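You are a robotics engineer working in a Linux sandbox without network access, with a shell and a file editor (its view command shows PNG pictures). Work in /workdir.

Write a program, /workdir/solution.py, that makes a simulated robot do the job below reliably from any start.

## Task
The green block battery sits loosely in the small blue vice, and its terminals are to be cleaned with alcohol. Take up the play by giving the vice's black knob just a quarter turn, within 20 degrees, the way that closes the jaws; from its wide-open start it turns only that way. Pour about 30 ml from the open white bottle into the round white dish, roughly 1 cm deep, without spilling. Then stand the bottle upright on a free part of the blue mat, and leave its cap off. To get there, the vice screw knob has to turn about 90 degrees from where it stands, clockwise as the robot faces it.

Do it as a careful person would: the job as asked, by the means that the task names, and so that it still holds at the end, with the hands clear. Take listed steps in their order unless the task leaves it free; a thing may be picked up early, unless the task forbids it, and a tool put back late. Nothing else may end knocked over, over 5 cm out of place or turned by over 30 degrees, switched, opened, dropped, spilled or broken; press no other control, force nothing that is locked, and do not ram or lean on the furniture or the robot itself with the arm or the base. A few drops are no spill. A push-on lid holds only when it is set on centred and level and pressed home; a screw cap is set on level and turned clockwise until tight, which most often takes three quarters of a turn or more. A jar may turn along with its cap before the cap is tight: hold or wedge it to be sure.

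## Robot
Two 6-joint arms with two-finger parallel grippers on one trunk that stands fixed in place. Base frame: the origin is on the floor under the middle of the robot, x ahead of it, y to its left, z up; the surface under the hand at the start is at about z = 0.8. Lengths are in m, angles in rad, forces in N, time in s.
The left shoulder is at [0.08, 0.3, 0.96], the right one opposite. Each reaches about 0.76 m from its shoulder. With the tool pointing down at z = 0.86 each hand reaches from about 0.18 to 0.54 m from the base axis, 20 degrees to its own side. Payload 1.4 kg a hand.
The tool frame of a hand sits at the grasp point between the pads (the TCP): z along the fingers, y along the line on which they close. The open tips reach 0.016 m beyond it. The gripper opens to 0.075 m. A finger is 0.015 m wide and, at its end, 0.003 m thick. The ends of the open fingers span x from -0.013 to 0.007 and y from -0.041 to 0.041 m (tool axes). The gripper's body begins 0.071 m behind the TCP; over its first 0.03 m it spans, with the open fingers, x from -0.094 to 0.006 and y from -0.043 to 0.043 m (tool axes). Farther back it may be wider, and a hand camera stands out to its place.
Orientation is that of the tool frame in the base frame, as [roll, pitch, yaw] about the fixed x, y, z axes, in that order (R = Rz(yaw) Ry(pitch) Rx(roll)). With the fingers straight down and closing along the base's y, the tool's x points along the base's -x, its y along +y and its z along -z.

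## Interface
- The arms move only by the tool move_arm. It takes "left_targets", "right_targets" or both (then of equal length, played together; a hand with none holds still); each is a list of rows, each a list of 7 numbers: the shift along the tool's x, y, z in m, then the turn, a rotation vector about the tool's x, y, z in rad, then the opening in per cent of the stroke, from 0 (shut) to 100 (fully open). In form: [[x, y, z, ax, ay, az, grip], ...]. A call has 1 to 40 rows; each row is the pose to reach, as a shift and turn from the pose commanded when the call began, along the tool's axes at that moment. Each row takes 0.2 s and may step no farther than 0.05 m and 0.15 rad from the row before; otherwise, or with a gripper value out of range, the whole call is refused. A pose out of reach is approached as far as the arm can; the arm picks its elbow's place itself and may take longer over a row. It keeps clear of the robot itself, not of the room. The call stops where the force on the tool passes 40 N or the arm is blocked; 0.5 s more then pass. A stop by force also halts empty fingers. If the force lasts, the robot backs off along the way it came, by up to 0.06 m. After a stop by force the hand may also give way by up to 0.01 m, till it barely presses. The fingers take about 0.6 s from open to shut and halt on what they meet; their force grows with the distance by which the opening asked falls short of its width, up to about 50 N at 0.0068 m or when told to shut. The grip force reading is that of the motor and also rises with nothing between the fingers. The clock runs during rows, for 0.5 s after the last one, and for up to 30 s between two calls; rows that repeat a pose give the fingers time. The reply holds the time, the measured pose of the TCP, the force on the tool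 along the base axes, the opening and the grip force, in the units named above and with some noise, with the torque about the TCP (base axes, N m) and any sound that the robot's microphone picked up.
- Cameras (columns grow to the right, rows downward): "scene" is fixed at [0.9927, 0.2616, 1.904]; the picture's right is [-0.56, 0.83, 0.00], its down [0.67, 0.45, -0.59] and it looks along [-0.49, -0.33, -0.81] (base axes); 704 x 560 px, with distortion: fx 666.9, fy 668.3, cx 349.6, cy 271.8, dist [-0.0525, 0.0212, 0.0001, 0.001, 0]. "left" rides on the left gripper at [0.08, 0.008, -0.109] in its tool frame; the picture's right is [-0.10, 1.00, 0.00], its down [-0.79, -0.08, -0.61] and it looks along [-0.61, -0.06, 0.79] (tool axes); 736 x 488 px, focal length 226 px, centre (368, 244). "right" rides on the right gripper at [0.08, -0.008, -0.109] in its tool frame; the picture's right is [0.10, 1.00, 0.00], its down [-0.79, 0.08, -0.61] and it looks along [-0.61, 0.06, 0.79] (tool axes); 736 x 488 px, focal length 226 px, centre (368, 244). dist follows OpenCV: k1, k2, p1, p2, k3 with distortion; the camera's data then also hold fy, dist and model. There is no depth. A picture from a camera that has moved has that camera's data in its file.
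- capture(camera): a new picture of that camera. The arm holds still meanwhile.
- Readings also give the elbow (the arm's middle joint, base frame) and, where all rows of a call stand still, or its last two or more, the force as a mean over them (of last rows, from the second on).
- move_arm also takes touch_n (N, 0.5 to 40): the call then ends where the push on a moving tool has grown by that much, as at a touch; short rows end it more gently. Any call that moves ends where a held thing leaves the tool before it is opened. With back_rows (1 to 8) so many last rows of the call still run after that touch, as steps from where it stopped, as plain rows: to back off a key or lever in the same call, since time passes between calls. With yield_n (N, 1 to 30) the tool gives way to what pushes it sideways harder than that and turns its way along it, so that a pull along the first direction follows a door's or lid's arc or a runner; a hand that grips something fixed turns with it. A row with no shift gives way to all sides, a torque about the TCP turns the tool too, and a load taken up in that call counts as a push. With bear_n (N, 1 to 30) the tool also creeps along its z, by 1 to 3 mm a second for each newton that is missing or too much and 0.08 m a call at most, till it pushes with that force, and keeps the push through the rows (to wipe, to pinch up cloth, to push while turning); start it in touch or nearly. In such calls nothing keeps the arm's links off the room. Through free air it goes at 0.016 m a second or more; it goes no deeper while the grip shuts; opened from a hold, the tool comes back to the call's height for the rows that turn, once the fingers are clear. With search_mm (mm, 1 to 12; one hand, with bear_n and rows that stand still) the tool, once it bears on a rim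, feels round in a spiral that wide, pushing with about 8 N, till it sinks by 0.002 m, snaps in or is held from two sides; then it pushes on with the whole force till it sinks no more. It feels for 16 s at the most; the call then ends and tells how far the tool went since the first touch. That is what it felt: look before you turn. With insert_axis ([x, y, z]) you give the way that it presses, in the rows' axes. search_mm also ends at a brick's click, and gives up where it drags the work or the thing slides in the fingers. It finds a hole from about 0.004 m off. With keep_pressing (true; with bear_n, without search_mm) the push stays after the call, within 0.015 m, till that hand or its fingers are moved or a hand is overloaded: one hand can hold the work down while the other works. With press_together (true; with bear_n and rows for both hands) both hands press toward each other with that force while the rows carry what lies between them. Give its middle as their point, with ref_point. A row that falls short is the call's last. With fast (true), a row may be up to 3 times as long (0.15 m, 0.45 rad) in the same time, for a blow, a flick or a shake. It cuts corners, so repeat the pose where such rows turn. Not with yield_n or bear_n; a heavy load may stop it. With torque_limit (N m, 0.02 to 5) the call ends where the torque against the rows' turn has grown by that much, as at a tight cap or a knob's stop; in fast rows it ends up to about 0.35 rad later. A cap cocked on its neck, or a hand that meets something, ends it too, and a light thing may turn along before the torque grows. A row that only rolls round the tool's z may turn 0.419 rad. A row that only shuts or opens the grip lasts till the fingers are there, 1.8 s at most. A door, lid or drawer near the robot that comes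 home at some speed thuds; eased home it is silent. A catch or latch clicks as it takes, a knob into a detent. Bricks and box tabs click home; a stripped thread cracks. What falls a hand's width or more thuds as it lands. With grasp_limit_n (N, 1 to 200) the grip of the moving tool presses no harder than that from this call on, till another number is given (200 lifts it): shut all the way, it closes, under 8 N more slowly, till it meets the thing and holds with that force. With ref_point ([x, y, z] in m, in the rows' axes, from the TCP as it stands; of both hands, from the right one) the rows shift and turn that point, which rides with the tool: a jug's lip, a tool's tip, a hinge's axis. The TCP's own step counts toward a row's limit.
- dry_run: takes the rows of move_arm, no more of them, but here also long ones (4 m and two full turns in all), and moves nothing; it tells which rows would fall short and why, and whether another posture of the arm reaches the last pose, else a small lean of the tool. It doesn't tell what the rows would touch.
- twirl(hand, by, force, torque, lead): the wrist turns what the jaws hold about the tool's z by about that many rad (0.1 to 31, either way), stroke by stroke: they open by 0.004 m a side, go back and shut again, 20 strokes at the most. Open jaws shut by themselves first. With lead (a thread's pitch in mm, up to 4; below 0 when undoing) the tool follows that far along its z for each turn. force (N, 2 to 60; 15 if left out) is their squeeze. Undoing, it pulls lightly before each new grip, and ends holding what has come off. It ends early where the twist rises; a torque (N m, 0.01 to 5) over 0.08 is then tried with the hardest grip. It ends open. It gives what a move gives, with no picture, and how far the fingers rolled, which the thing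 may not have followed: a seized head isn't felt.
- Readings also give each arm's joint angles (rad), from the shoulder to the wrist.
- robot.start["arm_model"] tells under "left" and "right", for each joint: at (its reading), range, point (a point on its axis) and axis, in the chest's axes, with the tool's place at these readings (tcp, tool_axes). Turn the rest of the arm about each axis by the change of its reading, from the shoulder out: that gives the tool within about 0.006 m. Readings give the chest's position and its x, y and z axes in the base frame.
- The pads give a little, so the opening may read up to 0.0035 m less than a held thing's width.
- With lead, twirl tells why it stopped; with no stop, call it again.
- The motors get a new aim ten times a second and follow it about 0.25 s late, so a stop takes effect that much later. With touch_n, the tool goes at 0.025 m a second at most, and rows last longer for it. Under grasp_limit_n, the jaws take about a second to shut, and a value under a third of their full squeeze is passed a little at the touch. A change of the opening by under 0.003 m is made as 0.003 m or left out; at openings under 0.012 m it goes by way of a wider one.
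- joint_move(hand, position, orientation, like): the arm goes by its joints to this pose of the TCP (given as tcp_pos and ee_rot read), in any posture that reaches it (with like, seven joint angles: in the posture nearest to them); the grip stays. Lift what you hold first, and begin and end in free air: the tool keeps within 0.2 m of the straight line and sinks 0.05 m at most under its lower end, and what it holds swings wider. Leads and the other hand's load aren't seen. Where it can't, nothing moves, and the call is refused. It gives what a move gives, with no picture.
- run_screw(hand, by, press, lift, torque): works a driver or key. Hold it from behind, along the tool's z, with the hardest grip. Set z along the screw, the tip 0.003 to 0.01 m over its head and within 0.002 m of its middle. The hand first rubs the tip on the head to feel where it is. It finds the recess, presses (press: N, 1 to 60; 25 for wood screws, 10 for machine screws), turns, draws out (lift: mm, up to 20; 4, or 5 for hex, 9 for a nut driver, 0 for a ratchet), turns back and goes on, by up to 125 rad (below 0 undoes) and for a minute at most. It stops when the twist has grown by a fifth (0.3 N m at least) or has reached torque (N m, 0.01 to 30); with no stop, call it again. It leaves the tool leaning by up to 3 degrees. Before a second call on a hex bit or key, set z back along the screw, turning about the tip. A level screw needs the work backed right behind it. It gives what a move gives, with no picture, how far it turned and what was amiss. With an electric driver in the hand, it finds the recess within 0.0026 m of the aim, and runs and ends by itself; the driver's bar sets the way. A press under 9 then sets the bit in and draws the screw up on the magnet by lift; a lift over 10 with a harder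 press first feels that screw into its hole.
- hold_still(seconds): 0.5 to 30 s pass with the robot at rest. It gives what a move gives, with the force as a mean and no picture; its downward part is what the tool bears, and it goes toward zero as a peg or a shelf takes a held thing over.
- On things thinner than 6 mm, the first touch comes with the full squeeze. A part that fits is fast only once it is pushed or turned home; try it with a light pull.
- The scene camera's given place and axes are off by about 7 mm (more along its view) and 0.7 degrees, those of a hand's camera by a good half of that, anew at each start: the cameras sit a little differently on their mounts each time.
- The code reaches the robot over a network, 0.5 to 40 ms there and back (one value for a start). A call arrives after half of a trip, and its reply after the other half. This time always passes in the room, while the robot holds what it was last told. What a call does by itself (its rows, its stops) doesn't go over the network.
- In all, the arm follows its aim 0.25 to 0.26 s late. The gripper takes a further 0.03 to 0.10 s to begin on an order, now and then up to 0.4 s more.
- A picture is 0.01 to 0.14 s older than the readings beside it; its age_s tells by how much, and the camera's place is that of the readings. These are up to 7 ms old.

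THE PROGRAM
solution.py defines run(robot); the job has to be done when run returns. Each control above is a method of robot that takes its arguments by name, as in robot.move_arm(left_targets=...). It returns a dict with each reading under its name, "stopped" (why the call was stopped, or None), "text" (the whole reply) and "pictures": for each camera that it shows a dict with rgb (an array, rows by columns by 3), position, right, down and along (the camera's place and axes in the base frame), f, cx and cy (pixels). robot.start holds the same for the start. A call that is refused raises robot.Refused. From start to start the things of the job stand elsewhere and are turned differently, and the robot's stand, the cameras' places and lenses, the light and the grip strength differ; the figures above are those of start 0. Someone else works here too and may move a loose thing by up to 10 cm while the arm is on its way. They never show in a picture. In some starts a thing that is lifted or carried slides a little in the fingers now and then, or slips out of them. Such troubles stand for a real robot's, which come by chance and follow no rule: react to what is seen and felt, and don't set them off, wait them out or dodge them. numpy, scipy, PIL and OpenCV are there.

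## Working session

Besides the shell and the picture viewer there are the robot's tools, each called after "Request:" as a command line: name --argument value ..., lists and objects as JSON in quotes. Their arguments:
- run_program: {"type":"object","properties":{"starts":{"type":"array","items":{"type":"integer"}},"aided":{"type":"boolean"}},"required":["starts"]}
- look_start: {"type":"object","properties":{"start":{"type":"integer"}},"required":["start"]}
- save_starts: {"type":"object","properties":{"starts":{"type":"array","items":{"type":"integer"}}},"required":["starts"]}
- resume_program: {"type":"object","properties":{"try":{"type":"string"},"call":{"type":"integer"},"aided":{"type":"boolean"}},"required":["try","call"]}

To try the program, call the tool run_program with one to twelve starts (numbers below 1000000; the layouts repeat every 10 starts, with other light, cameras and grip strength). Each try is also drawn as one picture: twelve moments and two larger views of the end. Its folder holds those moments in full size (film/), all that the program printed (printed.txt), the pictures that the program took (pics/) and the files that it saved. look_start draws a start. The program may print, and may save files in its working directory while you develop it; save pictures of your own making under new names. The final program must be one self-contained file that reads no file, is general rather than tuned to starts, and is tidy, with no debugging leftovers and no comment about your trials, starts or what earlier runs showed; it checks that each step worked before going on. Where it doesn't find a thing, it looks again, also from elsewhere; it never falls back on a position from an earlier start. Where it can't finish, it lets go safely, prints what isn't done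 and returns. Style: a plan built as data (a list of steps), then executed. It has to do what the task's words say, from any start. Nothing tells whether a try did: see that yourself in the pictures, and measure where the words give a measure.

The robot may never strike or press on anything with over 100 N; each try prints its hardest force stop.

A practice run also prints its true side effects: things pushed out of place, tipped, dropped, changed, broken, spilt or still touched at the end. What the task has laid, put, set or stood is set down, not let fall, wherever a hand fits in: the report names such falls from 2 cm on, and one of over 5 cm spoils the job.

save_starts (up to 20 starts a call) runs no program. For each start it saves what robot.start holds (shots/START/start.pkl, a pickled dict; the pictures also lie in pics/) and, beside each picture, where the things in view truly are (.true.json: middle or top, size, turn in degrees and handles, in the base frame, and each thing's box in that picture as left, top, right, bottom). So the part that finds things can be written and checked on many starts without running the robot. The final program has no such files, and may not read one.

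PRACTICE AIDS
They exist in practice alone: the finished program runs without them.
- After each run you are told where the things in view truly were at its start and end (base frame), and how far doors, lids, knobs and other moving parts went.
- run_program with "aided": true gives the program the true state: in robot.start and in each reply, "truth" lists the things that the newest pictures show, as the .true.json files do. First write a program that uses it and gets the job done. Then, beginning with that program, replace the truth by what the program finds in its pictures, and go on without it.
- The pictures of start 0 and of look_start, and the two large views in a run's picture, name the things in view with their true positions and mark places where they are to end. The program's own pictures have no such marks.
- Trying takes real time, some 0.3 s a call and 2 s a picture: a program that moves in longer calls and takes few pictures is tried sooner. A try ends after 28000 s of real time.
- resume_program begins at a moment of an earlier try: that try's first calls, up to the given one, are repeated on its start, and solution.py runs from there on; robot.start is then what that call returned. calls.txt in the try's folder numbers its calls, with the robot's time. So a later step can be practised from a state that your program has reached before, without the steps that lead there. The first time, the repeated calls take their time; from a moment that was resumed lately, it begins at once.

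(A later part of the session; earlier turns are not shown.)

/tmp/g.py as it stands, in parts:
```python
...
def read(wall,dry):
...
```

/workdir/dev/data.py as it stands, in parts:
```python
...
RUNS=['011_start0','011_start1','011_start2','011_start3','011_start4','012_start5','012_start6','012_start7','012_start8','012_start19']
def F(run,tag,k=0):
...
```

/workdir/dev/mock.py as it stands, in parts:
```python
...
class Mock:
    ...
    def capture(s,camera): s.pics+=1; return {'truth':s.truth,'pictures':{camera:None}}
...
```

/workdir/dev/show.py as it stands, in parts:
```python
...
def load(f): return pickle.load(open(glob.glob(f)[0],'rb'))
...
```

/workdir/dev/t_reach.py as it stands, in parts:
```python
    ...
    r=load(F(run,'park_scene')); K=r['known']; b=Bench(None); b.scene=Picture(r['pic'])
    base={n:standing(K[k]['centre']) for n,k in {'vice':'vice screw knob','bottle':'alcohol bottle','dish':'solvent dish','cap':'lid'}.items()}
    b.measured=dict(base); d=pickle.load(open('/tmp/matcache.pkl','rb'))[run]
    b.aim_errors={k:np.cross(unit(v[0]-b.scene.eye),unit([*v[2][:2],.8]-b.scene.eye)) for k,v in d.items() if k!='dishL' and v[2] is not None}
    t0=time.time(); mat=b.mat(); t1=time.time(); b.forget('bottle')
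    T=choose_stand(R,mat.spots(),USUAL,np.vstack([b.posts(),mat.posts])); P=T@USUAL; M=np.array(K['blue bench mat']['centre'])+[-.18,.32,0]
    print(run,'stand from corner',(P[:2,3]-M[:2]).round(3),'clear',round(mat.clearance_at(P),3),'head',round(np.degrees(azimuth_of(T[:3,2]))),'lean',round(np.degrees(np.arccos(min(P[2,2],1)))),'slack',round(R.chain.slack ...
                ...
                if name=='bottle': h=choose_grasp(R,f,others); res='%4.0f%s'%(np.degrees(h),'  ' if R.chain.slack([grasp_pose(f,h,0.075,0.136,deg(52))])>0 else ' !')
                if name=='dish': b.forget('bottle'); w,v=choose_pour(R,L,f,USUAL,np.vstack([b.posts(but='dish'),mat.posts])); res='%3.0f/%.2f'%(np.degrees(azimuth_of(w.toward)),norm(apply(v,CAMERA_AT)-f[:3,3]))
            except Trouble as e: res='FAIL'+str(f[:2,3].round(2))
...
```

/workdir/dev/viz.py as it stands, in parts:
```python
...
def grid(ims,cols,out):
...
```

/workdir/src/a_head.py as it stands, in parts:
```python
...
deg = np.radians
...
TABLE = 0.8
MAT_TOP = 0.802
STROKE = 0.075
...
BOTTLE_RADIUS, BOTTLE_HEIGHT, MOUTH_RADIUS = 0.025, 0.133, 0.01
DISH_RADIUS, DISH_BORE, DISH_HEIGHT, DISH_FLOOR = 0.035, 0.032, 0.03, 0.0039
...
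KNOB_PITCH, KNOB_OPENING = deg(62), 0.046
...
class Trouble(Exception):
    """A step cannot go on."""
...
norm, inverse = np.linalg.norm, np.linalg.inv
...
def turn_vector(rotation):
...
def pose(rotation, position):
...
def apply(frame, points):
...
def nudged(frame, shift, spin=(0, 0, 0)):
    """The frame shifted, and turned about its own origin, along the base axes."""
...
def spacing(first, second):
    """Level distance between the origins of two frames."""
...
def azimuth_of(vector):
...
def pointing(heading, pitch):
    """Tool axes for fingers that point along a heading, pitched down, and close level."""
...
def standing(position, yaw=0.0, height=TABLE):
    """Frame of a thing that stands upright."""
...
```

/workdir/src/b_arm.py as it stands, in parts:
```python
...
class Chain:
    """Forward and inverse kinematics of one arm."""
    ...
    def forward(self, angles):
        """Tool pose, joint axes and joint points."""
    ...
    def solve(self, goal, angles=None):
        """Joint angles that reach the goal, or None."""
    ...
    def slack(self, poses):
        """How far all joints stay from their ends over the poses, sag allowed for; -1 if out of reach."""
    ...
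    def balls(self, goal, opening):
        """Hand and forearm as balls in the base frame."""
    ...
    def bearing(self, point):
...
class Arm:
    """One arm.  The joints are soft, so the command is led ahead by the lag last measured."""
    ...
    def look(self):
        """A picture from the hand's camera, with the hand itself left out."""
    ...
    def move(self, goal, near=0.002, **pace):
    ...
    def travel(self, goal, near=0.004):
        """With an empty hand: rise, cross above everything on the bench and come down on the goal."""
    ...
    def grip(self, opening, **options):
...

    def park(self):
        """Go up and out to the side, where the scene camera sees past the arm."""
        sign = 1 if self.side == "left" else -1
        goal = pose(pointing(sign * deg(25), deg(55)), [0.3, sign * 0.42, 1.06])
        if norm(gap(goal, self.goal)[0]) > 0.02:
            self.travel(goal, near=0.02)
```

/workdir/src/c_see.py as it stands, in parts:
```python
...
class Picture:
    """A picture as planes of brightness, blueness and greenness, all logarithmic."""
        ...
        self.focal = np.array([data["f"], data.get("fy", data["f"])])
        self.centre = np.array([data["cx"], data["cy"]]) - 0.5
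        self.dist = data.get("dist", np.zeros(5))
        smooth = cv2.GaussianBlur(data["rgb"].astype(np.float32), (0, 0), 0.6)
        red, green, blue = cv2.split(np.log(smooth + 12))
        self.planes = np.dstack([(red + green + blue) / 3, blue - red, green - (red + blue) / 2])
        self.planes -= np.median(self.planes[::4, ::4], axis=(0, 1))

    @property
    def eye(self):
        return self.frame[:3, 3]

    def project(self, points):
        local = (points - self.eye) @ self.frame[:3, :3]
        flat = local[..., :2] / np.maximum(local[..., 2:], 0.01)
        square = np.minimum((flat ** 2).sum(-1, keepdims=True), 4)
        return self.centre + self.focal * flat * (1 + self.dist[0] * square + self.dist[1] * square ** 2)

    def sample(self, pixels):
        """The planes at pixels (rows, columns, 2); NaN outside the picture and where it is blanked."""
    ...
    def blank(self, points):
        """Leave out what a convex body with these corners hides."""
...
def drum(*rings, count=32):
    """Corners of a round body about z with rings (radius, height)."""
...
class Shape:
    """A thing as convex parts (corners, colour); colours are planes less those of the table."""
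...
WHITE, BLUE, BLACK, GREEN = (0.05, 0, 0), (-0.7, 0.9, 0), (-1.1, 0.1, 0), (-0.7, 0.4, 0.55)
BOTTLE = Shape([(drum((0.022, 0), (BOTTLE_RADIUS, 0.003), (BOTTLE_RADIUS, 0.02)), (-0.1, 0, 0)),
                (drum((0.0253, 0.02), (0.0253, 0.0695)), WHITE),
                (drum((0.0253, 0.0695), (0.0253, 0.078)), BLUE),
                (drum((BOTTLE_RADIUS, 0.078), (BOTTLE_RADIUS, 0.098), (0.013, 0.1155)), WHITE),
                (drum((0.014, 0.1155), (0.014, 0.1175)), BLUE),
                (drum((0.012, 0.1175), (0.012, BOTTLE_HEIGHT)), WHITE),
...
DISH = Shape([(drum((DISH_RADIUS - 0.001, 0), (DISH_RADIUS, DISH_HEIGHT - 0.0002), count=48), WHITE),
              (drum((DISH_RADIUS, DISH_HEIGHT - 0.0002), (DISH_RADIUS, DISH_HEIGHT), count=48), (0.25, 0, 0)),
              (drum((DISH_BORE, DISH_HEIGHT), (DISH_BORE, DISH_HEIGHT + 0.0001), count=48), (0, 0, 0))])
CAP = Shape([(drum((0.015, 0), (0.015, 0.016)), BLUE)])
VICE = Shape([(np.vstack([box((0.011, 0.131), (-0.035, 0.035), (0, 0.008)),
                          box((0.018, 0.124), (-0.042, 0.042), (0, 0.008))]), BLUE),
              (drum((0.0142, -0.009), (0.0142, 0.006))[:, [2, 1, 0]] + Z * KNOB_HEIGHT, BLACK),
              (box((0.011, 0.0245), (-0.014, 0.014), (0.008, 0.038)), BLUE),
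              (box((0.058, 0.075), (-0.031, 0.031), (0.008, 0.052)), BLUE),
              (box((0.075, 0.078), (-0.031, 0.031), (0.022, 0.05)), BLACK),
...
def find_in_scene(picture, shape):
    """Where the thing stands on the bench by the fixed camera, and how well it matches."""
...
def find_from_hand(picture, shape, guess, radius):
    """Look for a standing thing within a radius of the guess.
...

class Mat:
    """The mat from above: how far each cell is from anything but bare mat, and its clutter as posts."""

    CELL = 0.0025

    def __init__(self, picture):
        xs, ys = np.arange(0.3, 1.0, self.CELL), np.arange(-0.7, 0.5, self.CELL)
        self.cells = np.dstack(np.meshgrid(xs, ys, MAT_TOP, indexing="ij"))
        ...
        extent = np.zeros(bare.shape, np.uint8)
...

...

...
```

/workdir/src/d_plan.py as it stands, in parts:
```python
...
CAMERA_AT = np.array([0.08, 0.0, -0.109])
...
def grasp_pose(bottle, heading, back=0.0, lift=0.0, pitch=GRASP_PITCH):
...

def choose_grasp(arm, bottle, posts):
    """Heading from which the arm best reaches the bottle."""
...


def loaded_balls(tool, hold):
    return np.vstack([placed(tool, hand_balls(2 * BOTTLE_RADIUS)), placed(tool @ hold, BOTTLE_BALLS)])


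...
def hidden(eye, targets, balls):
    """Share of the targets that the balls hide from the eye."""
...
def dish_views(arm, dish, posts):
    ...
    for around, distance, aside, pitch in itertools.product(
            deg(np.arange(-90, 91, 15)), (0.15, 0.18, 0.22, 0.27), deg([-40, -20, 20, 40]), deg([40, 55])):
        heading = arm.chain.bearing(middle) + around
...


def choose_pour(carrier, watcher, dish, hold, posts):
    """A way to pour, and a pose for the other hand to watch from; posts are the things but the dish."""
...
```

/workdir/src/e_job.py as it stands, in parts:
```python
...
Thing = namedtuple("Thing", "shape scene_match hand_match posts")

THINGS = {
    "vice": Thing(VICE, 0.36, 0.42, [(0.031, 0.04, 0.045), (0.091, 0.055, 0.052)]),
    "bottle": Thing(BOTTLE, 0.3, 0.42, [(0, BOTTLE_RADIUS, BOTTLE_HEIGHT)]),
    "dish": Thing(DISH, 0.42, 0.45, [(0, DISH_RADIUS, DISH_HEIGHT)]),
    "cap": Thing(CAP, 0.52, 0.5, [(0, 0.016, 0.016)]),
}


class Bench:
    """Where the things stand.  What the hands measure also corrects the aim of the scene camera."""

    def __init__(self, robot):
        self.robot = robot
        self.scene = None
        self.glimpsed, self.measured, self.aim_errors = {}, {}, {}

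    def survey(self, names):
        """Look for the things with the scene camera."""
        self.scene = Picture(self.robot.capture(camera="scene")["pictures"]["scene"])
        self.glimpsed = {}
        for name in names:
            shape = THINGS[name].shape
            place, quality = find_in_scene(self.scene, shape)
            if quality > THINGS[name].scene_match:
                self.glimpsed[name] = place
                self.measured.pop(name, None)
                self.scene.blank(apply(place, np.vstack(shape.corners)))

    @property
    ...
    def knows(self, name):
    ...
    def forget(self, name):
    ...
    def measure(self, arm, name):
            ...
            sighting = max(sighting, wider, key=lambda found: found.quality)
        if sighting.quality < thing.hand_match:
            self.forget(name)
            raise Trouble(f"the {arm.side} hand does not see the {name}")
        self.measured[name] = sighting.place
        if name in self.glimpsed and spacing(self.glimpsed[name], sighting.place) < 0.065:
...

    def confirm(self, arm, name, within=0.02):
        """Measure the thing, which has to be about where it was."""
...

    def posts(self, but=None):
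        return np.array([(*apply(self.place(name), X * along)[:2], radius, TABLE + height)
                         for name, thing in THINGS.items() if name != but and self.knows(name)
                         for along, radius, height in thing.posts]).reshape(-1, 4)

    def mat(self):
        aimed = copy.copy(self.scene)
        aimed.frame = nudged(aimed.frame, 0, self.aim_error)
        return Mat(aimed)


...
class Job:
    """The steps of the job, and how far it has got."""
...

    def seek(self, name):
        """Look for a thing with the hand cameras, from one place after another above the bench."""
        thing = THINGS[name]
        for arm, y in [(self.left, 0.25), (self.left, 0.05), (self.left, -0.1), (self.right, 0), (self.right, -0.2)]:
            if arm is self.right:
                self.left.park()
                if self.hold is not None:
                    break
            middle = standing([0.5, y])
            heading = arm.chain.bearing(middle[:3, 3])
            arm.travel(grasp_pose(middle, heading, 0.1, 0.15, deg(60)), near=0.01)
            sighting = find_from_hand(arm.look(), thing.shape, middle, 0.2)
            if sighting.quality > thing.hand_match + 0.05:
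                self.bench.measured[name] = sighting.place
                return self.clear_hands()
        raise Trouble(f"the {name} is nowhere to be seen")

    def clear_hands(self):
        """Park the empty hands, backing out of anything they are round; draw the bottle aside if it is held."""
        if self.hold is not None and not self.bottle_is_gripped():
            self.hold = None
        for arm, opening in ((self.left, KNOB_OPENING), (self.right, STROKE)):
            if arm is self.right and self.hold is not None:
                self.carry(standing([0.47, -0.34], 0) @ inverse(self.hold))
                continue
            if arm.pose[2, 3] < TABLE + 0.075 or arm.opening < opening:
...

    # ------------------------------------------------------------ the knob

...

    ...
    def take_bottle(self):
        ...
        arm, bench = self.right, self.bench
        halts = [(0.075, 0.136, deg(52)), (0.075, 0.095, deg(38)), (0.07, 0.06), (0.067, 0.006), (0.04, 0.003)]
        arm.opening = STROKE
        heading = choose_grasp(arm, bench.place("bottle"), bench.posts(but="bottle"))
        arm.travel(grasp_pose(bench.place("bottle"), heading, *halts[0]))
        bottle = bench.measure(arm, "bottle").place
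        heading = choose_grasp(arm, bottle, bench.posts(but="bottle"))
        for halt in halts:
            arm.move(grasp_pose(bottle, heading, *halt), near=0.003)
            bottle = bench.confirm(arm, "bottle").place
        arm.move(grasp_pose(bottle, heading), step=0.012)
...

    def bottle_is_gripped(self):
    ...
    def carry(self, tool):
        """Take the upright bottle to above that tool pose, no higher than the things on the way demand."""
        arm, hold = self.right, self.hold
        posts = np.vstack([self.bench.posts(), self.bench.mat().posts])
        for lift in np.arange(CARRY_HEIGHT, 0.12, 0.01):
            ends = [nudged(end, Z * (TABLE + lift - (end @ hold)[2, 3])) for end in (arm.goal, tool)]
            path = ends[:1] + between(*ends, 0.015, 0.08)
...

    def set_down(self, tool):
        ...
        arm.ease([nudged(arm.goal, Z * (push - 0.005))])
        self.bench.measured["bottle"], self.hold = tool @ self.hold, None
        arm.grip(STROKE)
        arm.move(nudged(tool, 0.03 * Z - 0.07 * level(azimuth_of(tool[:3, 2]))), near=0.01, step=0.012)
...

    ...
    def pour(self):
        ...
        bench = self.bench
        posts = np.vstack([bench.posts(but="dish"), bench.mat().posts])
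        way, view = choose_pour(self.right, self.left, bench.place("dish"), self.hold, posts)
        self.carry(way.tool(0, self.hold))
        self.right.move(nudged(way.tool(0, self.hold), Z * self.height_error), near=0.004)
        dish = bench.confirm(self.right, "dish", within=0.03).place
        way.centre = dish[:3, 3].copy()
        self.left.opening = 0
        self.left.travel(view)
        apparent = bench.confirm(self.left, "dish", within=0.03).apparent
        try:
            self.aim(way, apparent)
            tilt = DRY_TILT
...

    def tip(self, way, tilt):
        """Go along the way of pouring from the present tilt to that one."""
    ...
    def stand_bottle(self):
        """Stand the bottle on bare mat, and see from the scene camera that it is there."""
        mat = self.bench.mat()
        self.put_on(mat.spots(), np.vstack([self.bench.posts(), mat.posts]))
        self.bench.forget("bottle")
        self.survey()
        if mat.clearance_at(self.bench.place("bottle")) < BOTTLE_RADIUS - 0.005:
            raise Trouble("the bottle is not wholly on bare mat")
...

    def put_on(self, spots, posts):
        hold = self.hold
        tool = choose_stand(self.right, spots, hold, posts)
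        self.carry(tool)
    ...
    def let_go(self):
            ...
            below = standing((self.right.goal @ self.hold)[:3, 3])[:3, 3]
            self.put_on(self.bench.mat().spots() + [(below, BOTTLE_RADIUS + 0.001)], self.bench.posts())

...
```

```bash
cd /workdir; python - <<'E'
def sub(path,old,new):
    s=open(path).read(); assert s.count(old)==1,(path,old,s.count(old)); open(path,'w').write(s.replace(old,new))
a='src/a_head.py'; b='src/b_arm.py'; c='src/c_see.py'; d='src/d_plan.py'; e='src/e_job.py'
sub(c,'''CAP = Shape([(drum((0.015, 0), (0.015, 0.016)), BLUE)])
''','')
s=open(c).read(); s=s[:s.index('class Mat:')]+'''class TopView:
    """The bench from above: how much bare mat lies round each cell, and low clutter as posts.

    Clutter is whatever lies on the mat, and anything blue beside it, such as the cap.
    """

    CELL = 0.0025

    def __init__(self, picture):
        xs, ys = np.arange(0.3, 1.0, self.CELL), np.arange(-0.7, 0.5, self.CELL)
        self.cells = np.dstack(np.meshgrid(xs, ys, MAT_TOP, indexing="ij"))
        blueness = np.nan_to_num(picture.sample(picture.project(self.cells))[..., 1])
        bare = blueness > max(0.7, 0.55 * np.percentile(blueness, 97))
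        self.clearance = self.depth_within(bare)
        core = np.uint8(self.clearance > 0.024)
        if core.any():
            cv2.fillConvexPoly(core, cv2.convexHull(cv2.findNonZero(core)), 1)
        from_core = self.CELL * cv2.distanceTransform(1 - core, cv2.DIST_L2, 5)
        clutter = ((from_core < 0.012) & ~bare) | ((from_core > 0.038) & (self.depth_within(blueness > 0.4) > 0.004))
        taken = cv2.dilate(np.uint8(clutter), np.ones((4, 4)))[::4, ::4] > 0
        self.posts = self.cells[::4, ::4][taken][:, [0, 1, 2, 2]] * [1, 1, 0, 1] + [0, 0, 0.004, 0.022]

    def depth_within(self, mask):
        return self.CELL * cv2.distanceTransform(np.pad(np.uint8(mask), 1), cv2.DIST_L2, 5)[1:-1, 1:-1]

    def clearance_at(self, frame):
        return self.clearance.flat[norm(self.cells - frame[:3, 3], axis=2).argmin()]

    def spots(self):
        """Places with room for the bottle, and their clearance."""
        cells, clearance = self.cells[::3, ::3], self.clearance[::3, ::3]
        roomy = clearance > BOTTLE_RADIUS + 0.005
        return list(zip(cells[roomy], clearance[roomy]))

'''
open(c,'w').write(s)
sub(b,'''    def park(self):
        """Go up and out to the side, where the scene camera sees past the arm."""
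''','''    def withdraw(self, opening):
        """Open and back out of whatever the fingers may be round, and park."""
        if self.pose[2, 3] < TABLE + 0.16:
            self.grip(opening)
            back = self.goal @ pose(np.eye(3), -0.05 * Z)
            if self.chain.slack([back]) > 0.05:
                self.move(back, near=0.01, step=0.012)
        self.park()

    def park(self):
        """Go up and out to the side, where the scene camera sees past the arm."""
''')
sub(d,'''def choose_grasp(''','''def lookout(arm, place, heading):
    """A pose high behind the place, from which the camera looks down on it as steeply as reach allows."""
    for pitch in deg([56, 50, 44, 38]):
        tool = grasp_pose(place, heading, 0.08, 0.14, pitch)
        if arm.chain.slack([tool]) > 0.2:
            return tool
    raise Trouble(f"the {arm.side} hand cannot look there")


def choose_grasp(''')
sub(d,'(0.15, 0.18, 0.22, 0.27)','(0.15, 0.18, 0.22, 0.27, 0.32)')
sub(d,'''def loaded_balls(''','''def righted(tool, hold):
    """The tool pose turned just so far that the bottle is upright."""
    axis = (tool @ hold)[:3, 2]
    normal = np.cross(axis, Z)
    return nudged(tool, 0, normal * np.arctan2(norm(normal), axis[2]) / (norm(normal) + 1e-9))


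def loaded_balls(''')
s=open(e).read()
i,j=s.index('THINGS = {'),s.index('    @property\n    def aim_error')
s=s[:i]+'''THINGS = {
    "vice": Thing(VICE, 0.38, 0.45, [(0.031, 0.04, 0.045), (0.091, 0.055, 0.052)]),
    "bottle": Thing(BOTTLE, 0.33, 0.47, [(0, BOTTLE_RADIUS, BOTTLE_HEIGHT)]),
    "dish": Thing(DISH, 0.46, 0.52, [(0, DISH_RADIUS, DISH_HEIGHT)]),
}


class Bench:
    """Where the things stand.  What the hands measure also corrects the aim of the scene camera."""

    def __init__(self, robot):
        self.robot = robot
        self.scene = None
        self.glimpsed, self.measured, self.disproved, self.aim_errors = {}, {}, {}, {}

    def survey(self, names):
        """Look for the things with the scene camera; a place that a hand has just found empty doesn't count."""
        self.scene = Picture(self.robot.capture(camera="scene")["pictures"]["scene"])
        self.glimpsed = {}
        for name in names:
            shape, empty = THINGS[name].shape, self.disproved.pop(name, None)
            place, quality = find_in_scene(self.scene, shape)
            if quality > THINGS[name].scene_match and (empty is None or spacing(place, empty) > 0.01):
                self.glimpsed[name] = place
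                self.measured.pop(name, None)
                self.scene.blank(apply(place, np.vstack(shape.corners)))

'''+s[j:]
open(e,'w').write(s)
sub(e,'''        if sighting.quality < thing.hand_match:
            self.forget(name)
''','''        if sighting.quality < thing.hand_match:
            self.disproved[name] = self.glimpsed.get(name)
            self.forget(name)
''')
sub(e,'''    def posts(self, but=None):
        return np.array([(*apply(self.place(name), X * along)[:2], radius, TABLE + height)
                         for name, thing in THINGS.items() if name != but and self.knows(name)
                         for along, radius, height in thing.posts]).reshape(-1, 4)

    def mat(self):
        aimed = copy.copy(self.scene)
        aimed.frame = nudged(aimed.frame, 0, self.aim_error)
        return Mat(aimed)
''','''    def top_view(self):
        aimed = copy.copy(self.scene)
        aimed.frame = nudged(aimed.frame, 0, self.aim_error)
        return TopView(aimed)

    def posts(self, but=None):
        """All that the hands have to keep clear of."""
        return np.vstack([self.top_view().posts] + [
            (*apply(self.place(name), X * along)[:2], radius, TABLE + height)
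            for name, thing in THINGS.items() if name != but and self.knows(name)
            for along, radius, height in thing.posts])
''')
s=open(e).read()
i,j=s.index('    def seek(self'),s.index('    # ------------------------------------------------------------ the knob')
s=s[:i]+'''    def seek(self, name):
        """Look for a thing with the free hands' cameras, from one place after another above the bench."""
        rounds = [(self.left, (0.25, 0.1, -0.05))] + [(self.right, (-0.05, -0.2))] * (self.hold is None)
        for arm, ys in rounds:
            for y in ys:
                middle = standing([0.45, y])
                arm.travel(lookout(arm, middle, arm.chain.bearing(middle[:3, 3])), near=0.01)
                sighting = find_from_hand(arm.look(), THINGS[name].shape, nudged(middle, 0.05 * X), 0.2)
                if sighting.quality > THINGS[name].hand_match + 0.05:
                    self.bench.measured[name] = sighting.place
                    return arm.park()
            arm.park()
        raise Trouble(f"the {name} is nowhere to be seen")

    def clear_hands(self):
        """Park the empty hands; a bottle in hand is drawn aside."""
        if not self.bottle_is_gripped():
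            self.hold = None
        self.left.withdraw(KNOB_OPENING)
        if self.hold is None:
            self.right.withdraw(STROKE)
        else:
            self.carry(standing([0.47, -0.34]) @ inverse(self.hold))

'''+s[j:]
open(e,'w').write(s)
sub(e,'''        halts = [(0.075, 0.136, deg(52)), (0.075, 0.095, deg(38)), (0.07, 0.06), (0.067, 0.006), (0.04, 0.003)]
''','')
sub(e,'''        arm.travel(grasp_pose(bench.place("bottle"), heading, *halts[0]))
''','''        arm.travel(lookout(arm, bench.place("bottle"), heading))
''')
sub(e,'''        for halt in halts:
            arm.move(grasp_pose(bottle, heading, *halt), near=0.003)
''','''        arm.move(lookout(arm, bottle, heading), near=0.01)
        for halt in [(0.075, 0.1, deg(36)), (0.07, 0.06), (0.067, 0.006), (0.04, 0.003)]:
            arm.move(grasp_pose(bottle, heading, *halt), near=0.003)
''')
sub(e,'''        arm, hold = self.right, self.hold
        posts = np.vstack([self.bench.posts(), self.bench.mat().posts])
''','''        arm, hold, posts = self.right, self.hold, self.bench.posts()
''')
sub(e,'for end in (arm.goal, tool)]','for end in (righted(arm.goal, hold), tool)]')
sub(e,'''        posts = np.vstack([bench.posts(but="dish"), bench.mat().posts])
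        way, view = choose_pour(self.right, self.left, bench.place("dish"), self.hold, posts)
        self.carry(way.tool(0, self.hold))
        self.right.move(nudged(way.tool(0, self.hold), Z * self.height_error), near=0.004)
        dish = bench.confirm(self.right, "dish", within=0.03).place
        way.centre = dish[:3, 3].copy()
        self.left.opening = 0
        self.left.travel(view)
        apparent = bench.confirm(self.left, "dish", within=0.03).apparent
        try:
''','''        way, view = choose_pour(self.right, self.left, bench.place("dish"), self.hold, bench.posts(but="dish"))
        self.carry(way.tool(0, self.hold))
        self.left.opening = 0
        self.left.travel(view)
        apparent = bench.confirm(self.left, "dish", within=0.025).apparent
        way.centre = self.dish_by_right_hand()
        try:
''')
sub(e,'''    def tip(self, way, tilt):''','''    def dish_by_right_hand(self):
        """The dish's middle in the right arm's readings: as its own camera sees it, else as the left one did."""
        dish = self.bench.place("dish")
        sighting = find_from_hand(self.right.look(), DISH, dish, 0.025)
        if sighting.quality > 0.45 and spacing(sighting.place, dish) < 0.025:
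            return sighting.place[:3, 3]
        return dish[:3, 3] + Z * self.height_error

    def tip(self, way, tilt):''')
sub(e,'''        mat = self.bench.mat()
        self.put_on(mat.spots(), np.vstack([self.bench.posts(), mat.posts]))
        self.bench.forget("bottle")
        self.survey()
        if mat.clearance_at(''','''        mat = self.bench.top_view()
        self.put_on(mat.spots())
        self.survey()
        if mat.clearance_at(''')
sub(e,'''    def put_on(self, spots, posts):
        hold = self.hold
''','''    def put_on(self, spots):
        """Carry the bottle to the best of the spots and set it down; a slide on the way calls for a new pose."""
        hold, posts = self.hold, self.bench.posts()
''')
sub(e,'''        self.bench.measured["bottle"], self.hold = tool @ self.hold, None
''','''        self.hold = None
''')
sub(e,'''self.put_on(self.bench.mat().spots() + [(below, BOTTLE_RADIUS + 0.001)], self.bench.posts())''','''self.put_on(self.bench.top_view().spots() + [(below, BOTTLE_RADIUS + 0.001)])''')
E
cat > dev/build.sh <<'E'
#!/bin/bash
cd /workdir; cat src/a_head.py src/b_arm.py src/c_see.py src/d_plan.py src/e_job.py "$@" > solution.py; python -m pyflakes solution.py 2>/dev/null; awk 'length>120{print FILENAME": "FNR" is "length}' solution.py; wc -l solution.py
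E
chmod +x dev/build.sh
cat > dev/trace.py <<'E'


# development trace
import time as _time
np.set_printoptions(precision=4, suppress=True, linewidth=200)
_log = []
def _wrap(name, show):
    f = globals()[name]
    def g(*a, **k):
        t = _time.process_time()
        try:
            r = f(*a, **k)
        except Trouble as e:
            _say(name, 'TROUBLE', e); raise
        _say(name, show(r, *a), f'{_time.process_time() - t:.2f}s'); return r
    globals()[name] = g
def _say(*a):
    with open('log.txt', 'a') as f: print(f'{_now[0]:6.1f}', *a, file=f)
_now = [0.0]; _arms = {}
_send = Arm.send
def _send2(self, goals, **o):
    _arms[self.side] = self
    try: _send(self, goals, **o)
    finally: _now[0] = self.reply['time_s']
Arm.send = _send2
_n = lambda s: {id(VICE): 'vice', id(BOTTLE): 'bottle', id(DISH): 'dish'}[id(s)]
_wrap('find_in_scene', lambda r, p, s: f'{_n(s)} {r[0][:2, 3]} yaw {np.degrees(azimuth_of(r[0][:3, 0])):.0f} q {r[1]:.2f}')
_wrap('find_from_hand', lambda r, p, s, g, rad: f'{_n(s)} r={rad} {r.place[:3, 3]} yaw {np.degrees(azimuth_of(r.place[:3, 0])):.0f} q {r.quality:.2f}')
_wrap('find_held', lambda r, p, h: f'q {r[1]:.2f} mouth {1000 * (apply(inverse(h) @ r[0], Z * .133) - Z * .133).round(4)} rot {np.degrees(turn_vector((inverse(h) @ r[0])[:3, :3])).round(1)} w {_arms["right"].width}')
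_wrap('find_mouth', lambda r, p, b: f'{(r[0] * 1000).round(1)} q {r[1]:.2f}')
_wrap('read_dish', lambda r, p, d: f'ml {r[0]:.1f} tint {r[1] * 1000:.0f} tilt {np.degrees(np.arccos(min(1, (_arms["right"].pose @ _job[0].hold)[2, 2]))):.1f}')
_wrap('choose_grasp', lambda r, *a: f'{np.degrees(r):.0f}')
_wrap('choose_stroke', lambda r, *a: f'{np.degrees(r).round()}')
_wrap('choose_pour', lambda r, *a: f'head {np.degrees(r[0].heading):.0f} toward {np.degrees(azimuth_of(r[0].toward)):.0f} eye {apply(r[1], CAMERA_AT) - r[0].centre}')
_wrap('choose_stand', lambda r, arm, s, h, p: f'{(r @ h)[:3, 3]} head {np.degrees(azimuth_of(r[:3, 2])):.0f}')
_job = [None]; _init = Job.__init__
def _init2(self, robot):
    _job[0] = self; _init(self, robot)
Job.__init__ = _init2
E
dev/build.sh dev/trace.py
sed -i -e "s/,'cap':'lid'}.items/}.items/" -e 's/mat=b.mat()/mat=b.top_view()/' -e 's/np.vstack(\[b.posts(),mat.posts\])/b.posts()/' -e "s/np.vstack(\[b.posts(but='dish'),mat.posts\])/b.posts(but='dish')/" dev/t_reach.py
cat > /tmp/v.py <<'E'
import sys; sys.path.insert(0,'/workdir/dev')
from lib import *
ims=[]
for run in RUNS:
    r=load(F(run,'park_scene')); p=Picture(r['pic']); d=pickle.load(open('/tmp/matcache.pkl','rb'))[run]
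    for k,sh in (('vice screw knob',VICE),('alcohol bottle',BOTTLE),('solvent dish',DISH)): p.blank(apply(standing(d[k][0]),np.vstack(sh.corners)))
    t=TopView(p); im=cv2.remap(r['pic']['rgb'][:,:,::-1].copy(),p.project(t.cells).astype(np.float32),None,cv2.INTER_LINEAR)
    for x,y,_,_ in t.posts: cv2.circle(im,(int(round((y+.7)/.0025)),int(round((x-.3)/.0025))),1,(0,0,255),-1)
    for c,_ in t.spots(): im[int(round((c[0]-.3)/.0025)),int(round((c[1]+.7)/.0025))]=(0,255,255)
    ims.append(im[::-1,::-1])
grid(ims,3,'/tmp/a.png')
E
python /tmp/v.py
```

```text
solution.py: 1284 is 123
solution.py: 1285 is 151
solution.py: 1286 is 216
solution.py: 1288 is 160
solution.py: 1291 is 166
1296 solution.py
```

View /tmp/a.png

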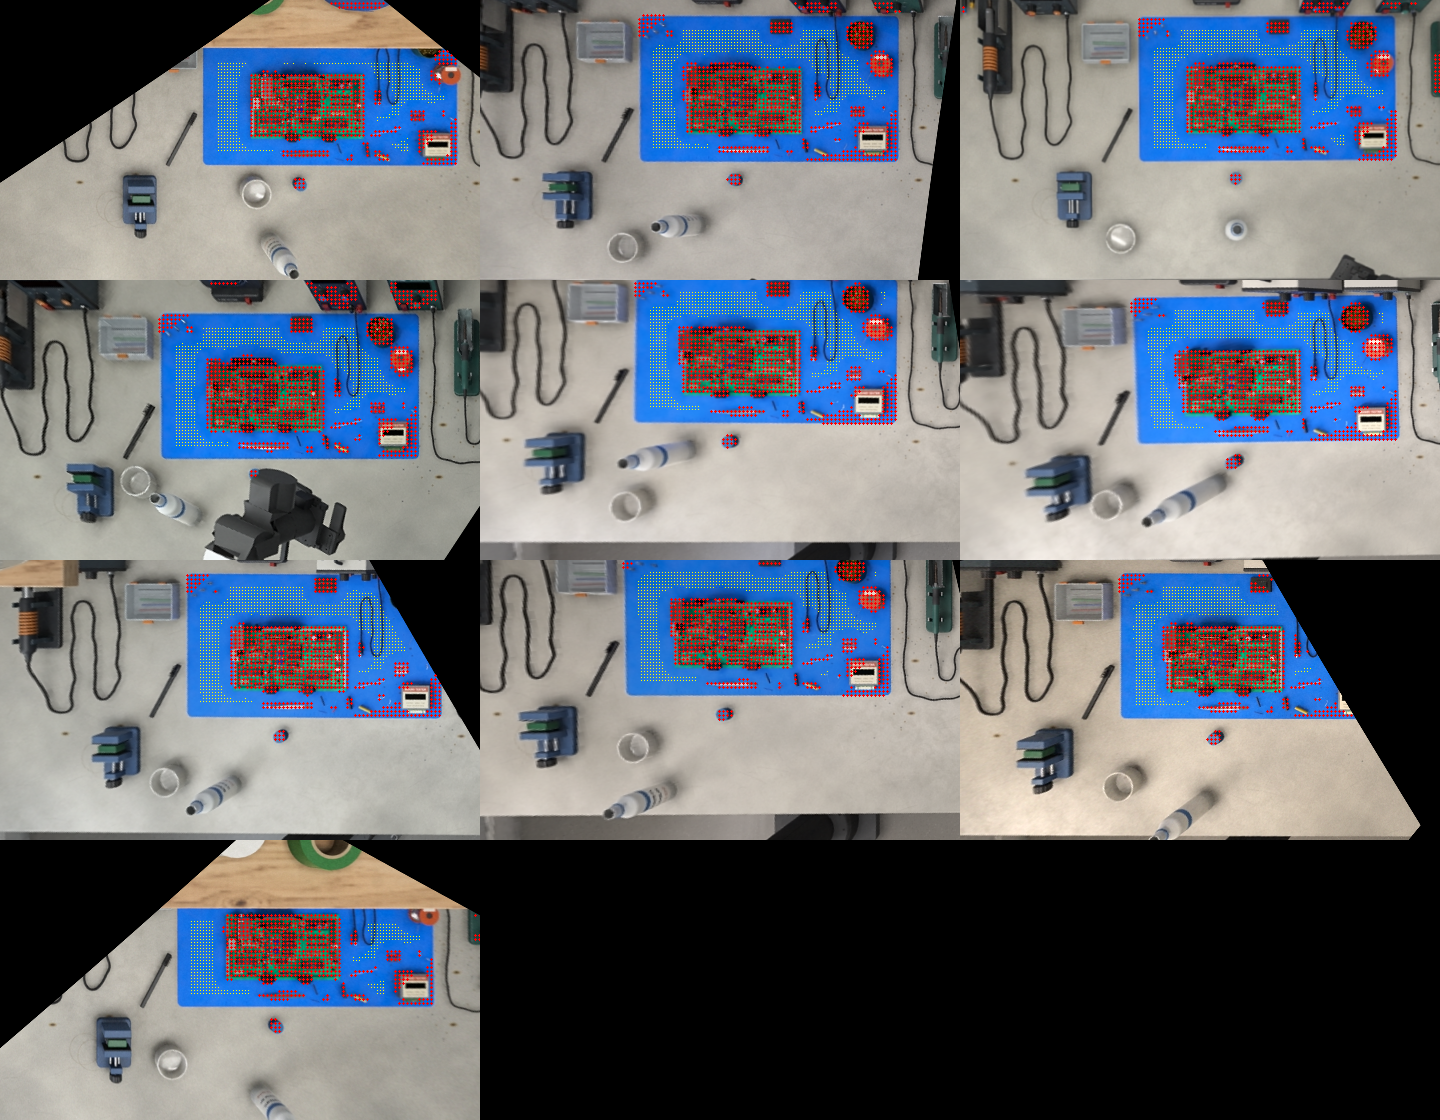

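```bash
cd /workdir; python - <<'E'
def sub(path,old,new):
    s=open(path).read(); assert s.count(old)==1,(path,old,s.count(old)); open(path,'w').write(s.replace(old,new))
sub('src/c_see.py','''        blueness = np.nan_to_num(picture.sample(picture.project(self.cells))[..., 1])
        bare = blueness > max(0.7, 0.55 * np.percentile(blueness, 97))
''','''        brightness, blueness, _ = cv2.split(np.nan_to_num(picture.sample(picture.project(self.cells))))
        streaked = cv2.morphologyEx(brightness, cv2.MORPH_BLACKHAT, np.ones((7, 7))) > 0.15
        bare = (blueness > max(0.7, 0.55 * np.percentile(blueness, 97))) & ~streaked
''')
E
python /tmp/v.py
cat > /tmp/p.py <<'E'
import sys; sys.path.insert(0,'/workdir/dev')
from lib import *
st=pickle.load(open(f'runs/{RUNS[0]}/start.pickle','rb'))
eyes=[np.array(load(F(r,'park_scene'))['pic']['position']) for r in RUNS]; print(np.array(eyes).round(2))
T=np.array([(x,y,z) for x in np.arange(.36,.66,.03) for y in np.arange(-.3,.34,.03) for z in (.8,.9)])
for side,sg in (('right',-1),('left',1)):
  ch=Chain(st,side)
  for h,p,pos in [(25,55,[.3,.42,1.06]),(45,55,[.27,.5,1.04]),(60,55,[.22,.54,1.04]),(75,55,[.15,.57,1.04]),(90,55,[.08,.58,1.04]),(60,70,[.2,.5,1.04])]:
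    G=pose(pointing(sg*deg(h),deg(p)),np.array(pos)*[1,sg,1]); q=ch.solve(G)
    if q is None: print(side,h,'x'); continue
    pts=ch.forward(q)[2]; B=np.vstack([ch.balls(G,.075)]+[(*(pts[1]+(pts[2]-pts[1])*t),.045) for t in np.linspace(0,1,6)])
    print(side,h,pos,round(ch.slack([G]),2),[round(100*hidden(e,T,B)) for e in eyes])
E
python /tmp/p.py
```

```text
[[ 0.99  0.26  1.9 ]
 [ 0.47 -0.75  1.88]
 [ 0.41 -0.14  2.09]
 [-0.   -0.85  2.14]
 [ 0.76 -0.93  1.69]
 [ 0.93 -0.99  1.57]
 [ 0.98 -0.99  2.08]
 [ 0.76 -0.87  1.75]
 [ 0.97 -0.83  1.68]
 [ 1.03  0.42  1.78]]
right 25 [0.3, 0.42, 1.06] 0.36 [0, 0, 0, 9, 0, 0, 0, 0, 0, 0]
right 45 [0.27, 0.5, 1.04] 0.46 [0, 0, 0, 1, 0, 0, 0, 0, 0, 0]
right 60 [0.22, 0.54, 1.04] 0.46 [0, 0, 0, 0, 0, 0, 0, 0, 0, 0]
right 75 [0.15, 0.57, 1.04] 0.46 [0, 0, 0, 0, 0, 0, 0, 0, 0, 0]
right 90 [0.08, 0.58, 1.04] 0.45 [0, 0, 0, 0, 0, 0, 0, 0, 0, 0]
right 60 [0.2, 0.5, 1.04] 0.14 [0, 0, 0, 0, 0, 0, 0, 0, 0, 0]
left 25 [0.3, 0.42, 1.06] 0.36 [0, 0, 0, 0, 0, 0, 0, 0, 0, 0]
left 45 [0.27, 0.5, 1.04] 0.46 [0, 0, 0, 0, 0, 0, 0, 0, 0, 0]
left 60 [0.22, 0.54, 1.04] 0.46 [0, 0, 0, 0, 0, 0, 0, 0, 0, 0]
left 75 [0.15, 0.57, 1.04] 0.46 [0, 0, 0, 0, 0, 0, 0, 0, 0, 0]
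left 90 [0.08, 0.58, 1.04] 0.45 [0, 0, 0, 0, 0, 0, 0, 0, 0, 0]
left 60 [0.2, 0.5, 1.04] 0.14 [0, 0, 0, 0, 0, 0, 0, 0, 0, 0]
```

View /tmp/a.png

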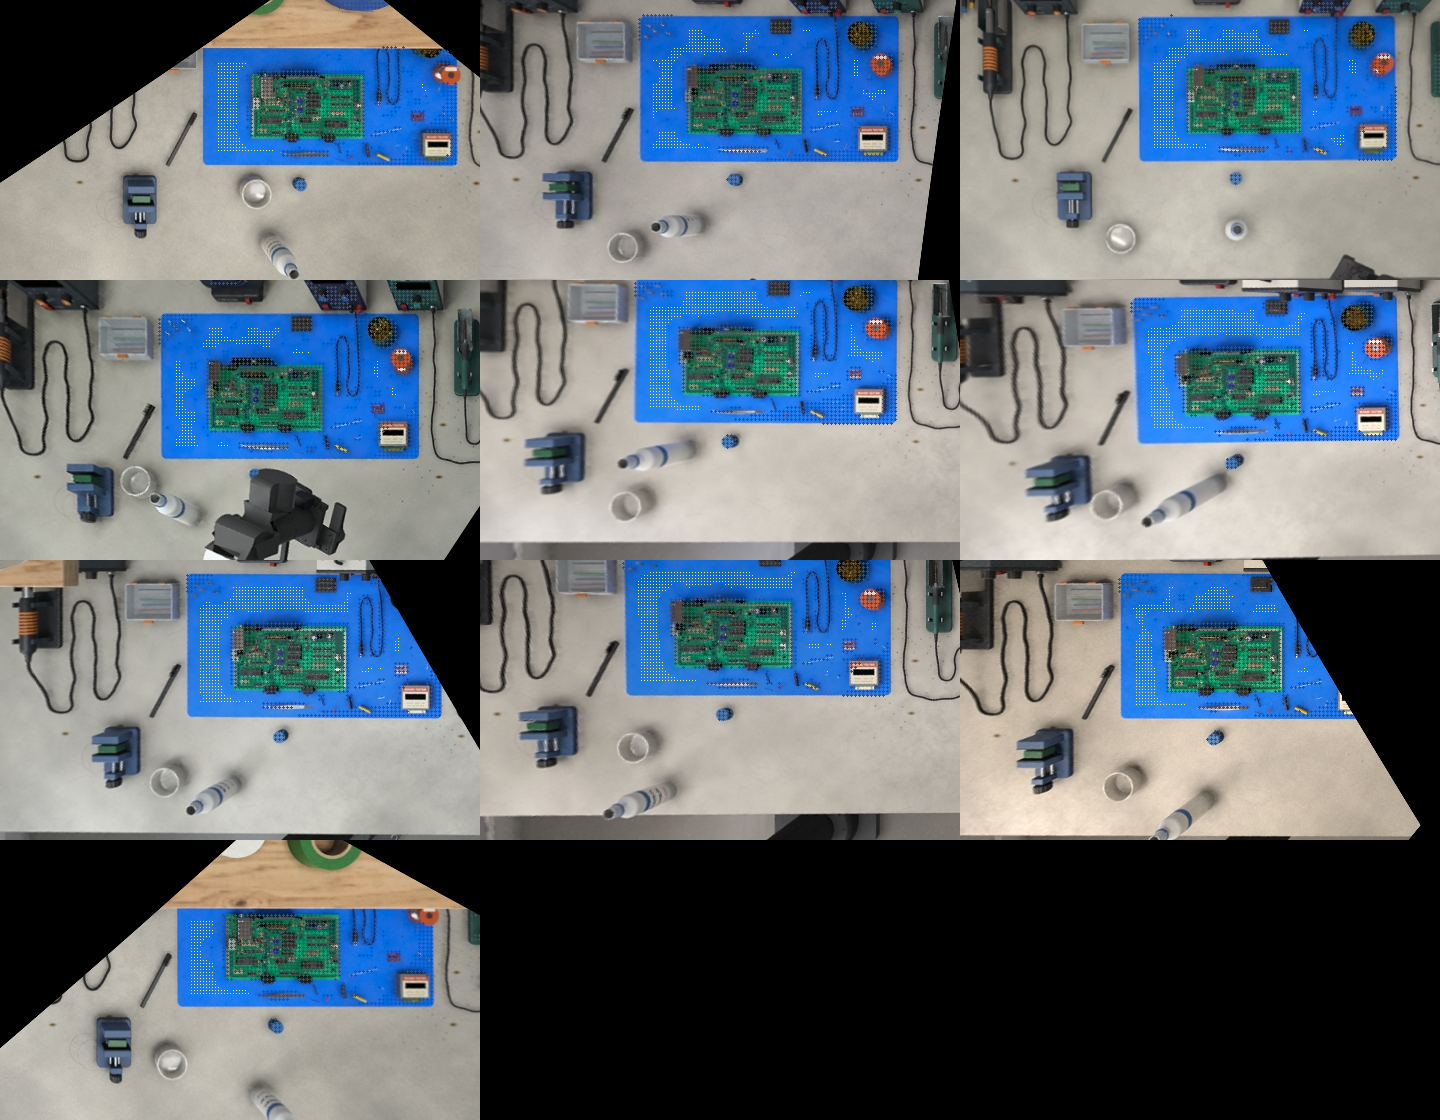

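```bash
cd /workdir; python - <<'E'
def sub(path,old,new):
    s=open(path).read(); assert s.count(old)==1,(path,old,s.count(old)); open(path,'w').write(s.replace(old,new))
sub('src/c_see.py','''        brightness, blueness, _ = cv2.split(np.nan_to_num(picture.sample(picture.project(self.cells))))
        streaked = cv2.morphologyEx(brightness, cv2.MORPH_BLACKHAT, np.ones((7, 7))) > 0.15
        bare = (blueness > max(0.7, 0.55 * np.percentile(blueness, 97))) & ~streaked
        self.clearance = self.depth_within(bare)
        core = np.uint8(self.clearance > 0.024)
''','''        brightness, blueness, greenness = cv2.split(np.nan_to_num(picture.sample(picture.project(self.cells))))
        blue = brightness + blueness / 2 - greenness / 3
        mat = blueness > max(0.7, 0.55 * np.percentile(blueness, 97))
        bare = mat & (cv2.morphologyEx(blue, cv2.MORPH_BLACKHAT, np.ones((7, 7))) < 0.22)
        self.clearance = self.depth_within(bare)
        core = np.uint8(self.depth_within(mat) > 0.024)
''')
sub('src/b_arm.py','pose(pointing(sign * deg(25), deg(55)), [0.3, sign * 0.42, 1.06])','pose(pointing(sign * deg(50), deg(55)), [0.25, sign * 0.51, 1.04])')
E
python /tmp/v.py; dev/build.sh dev/trace.py | tail -1
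```

```text
1298 solution.py
```

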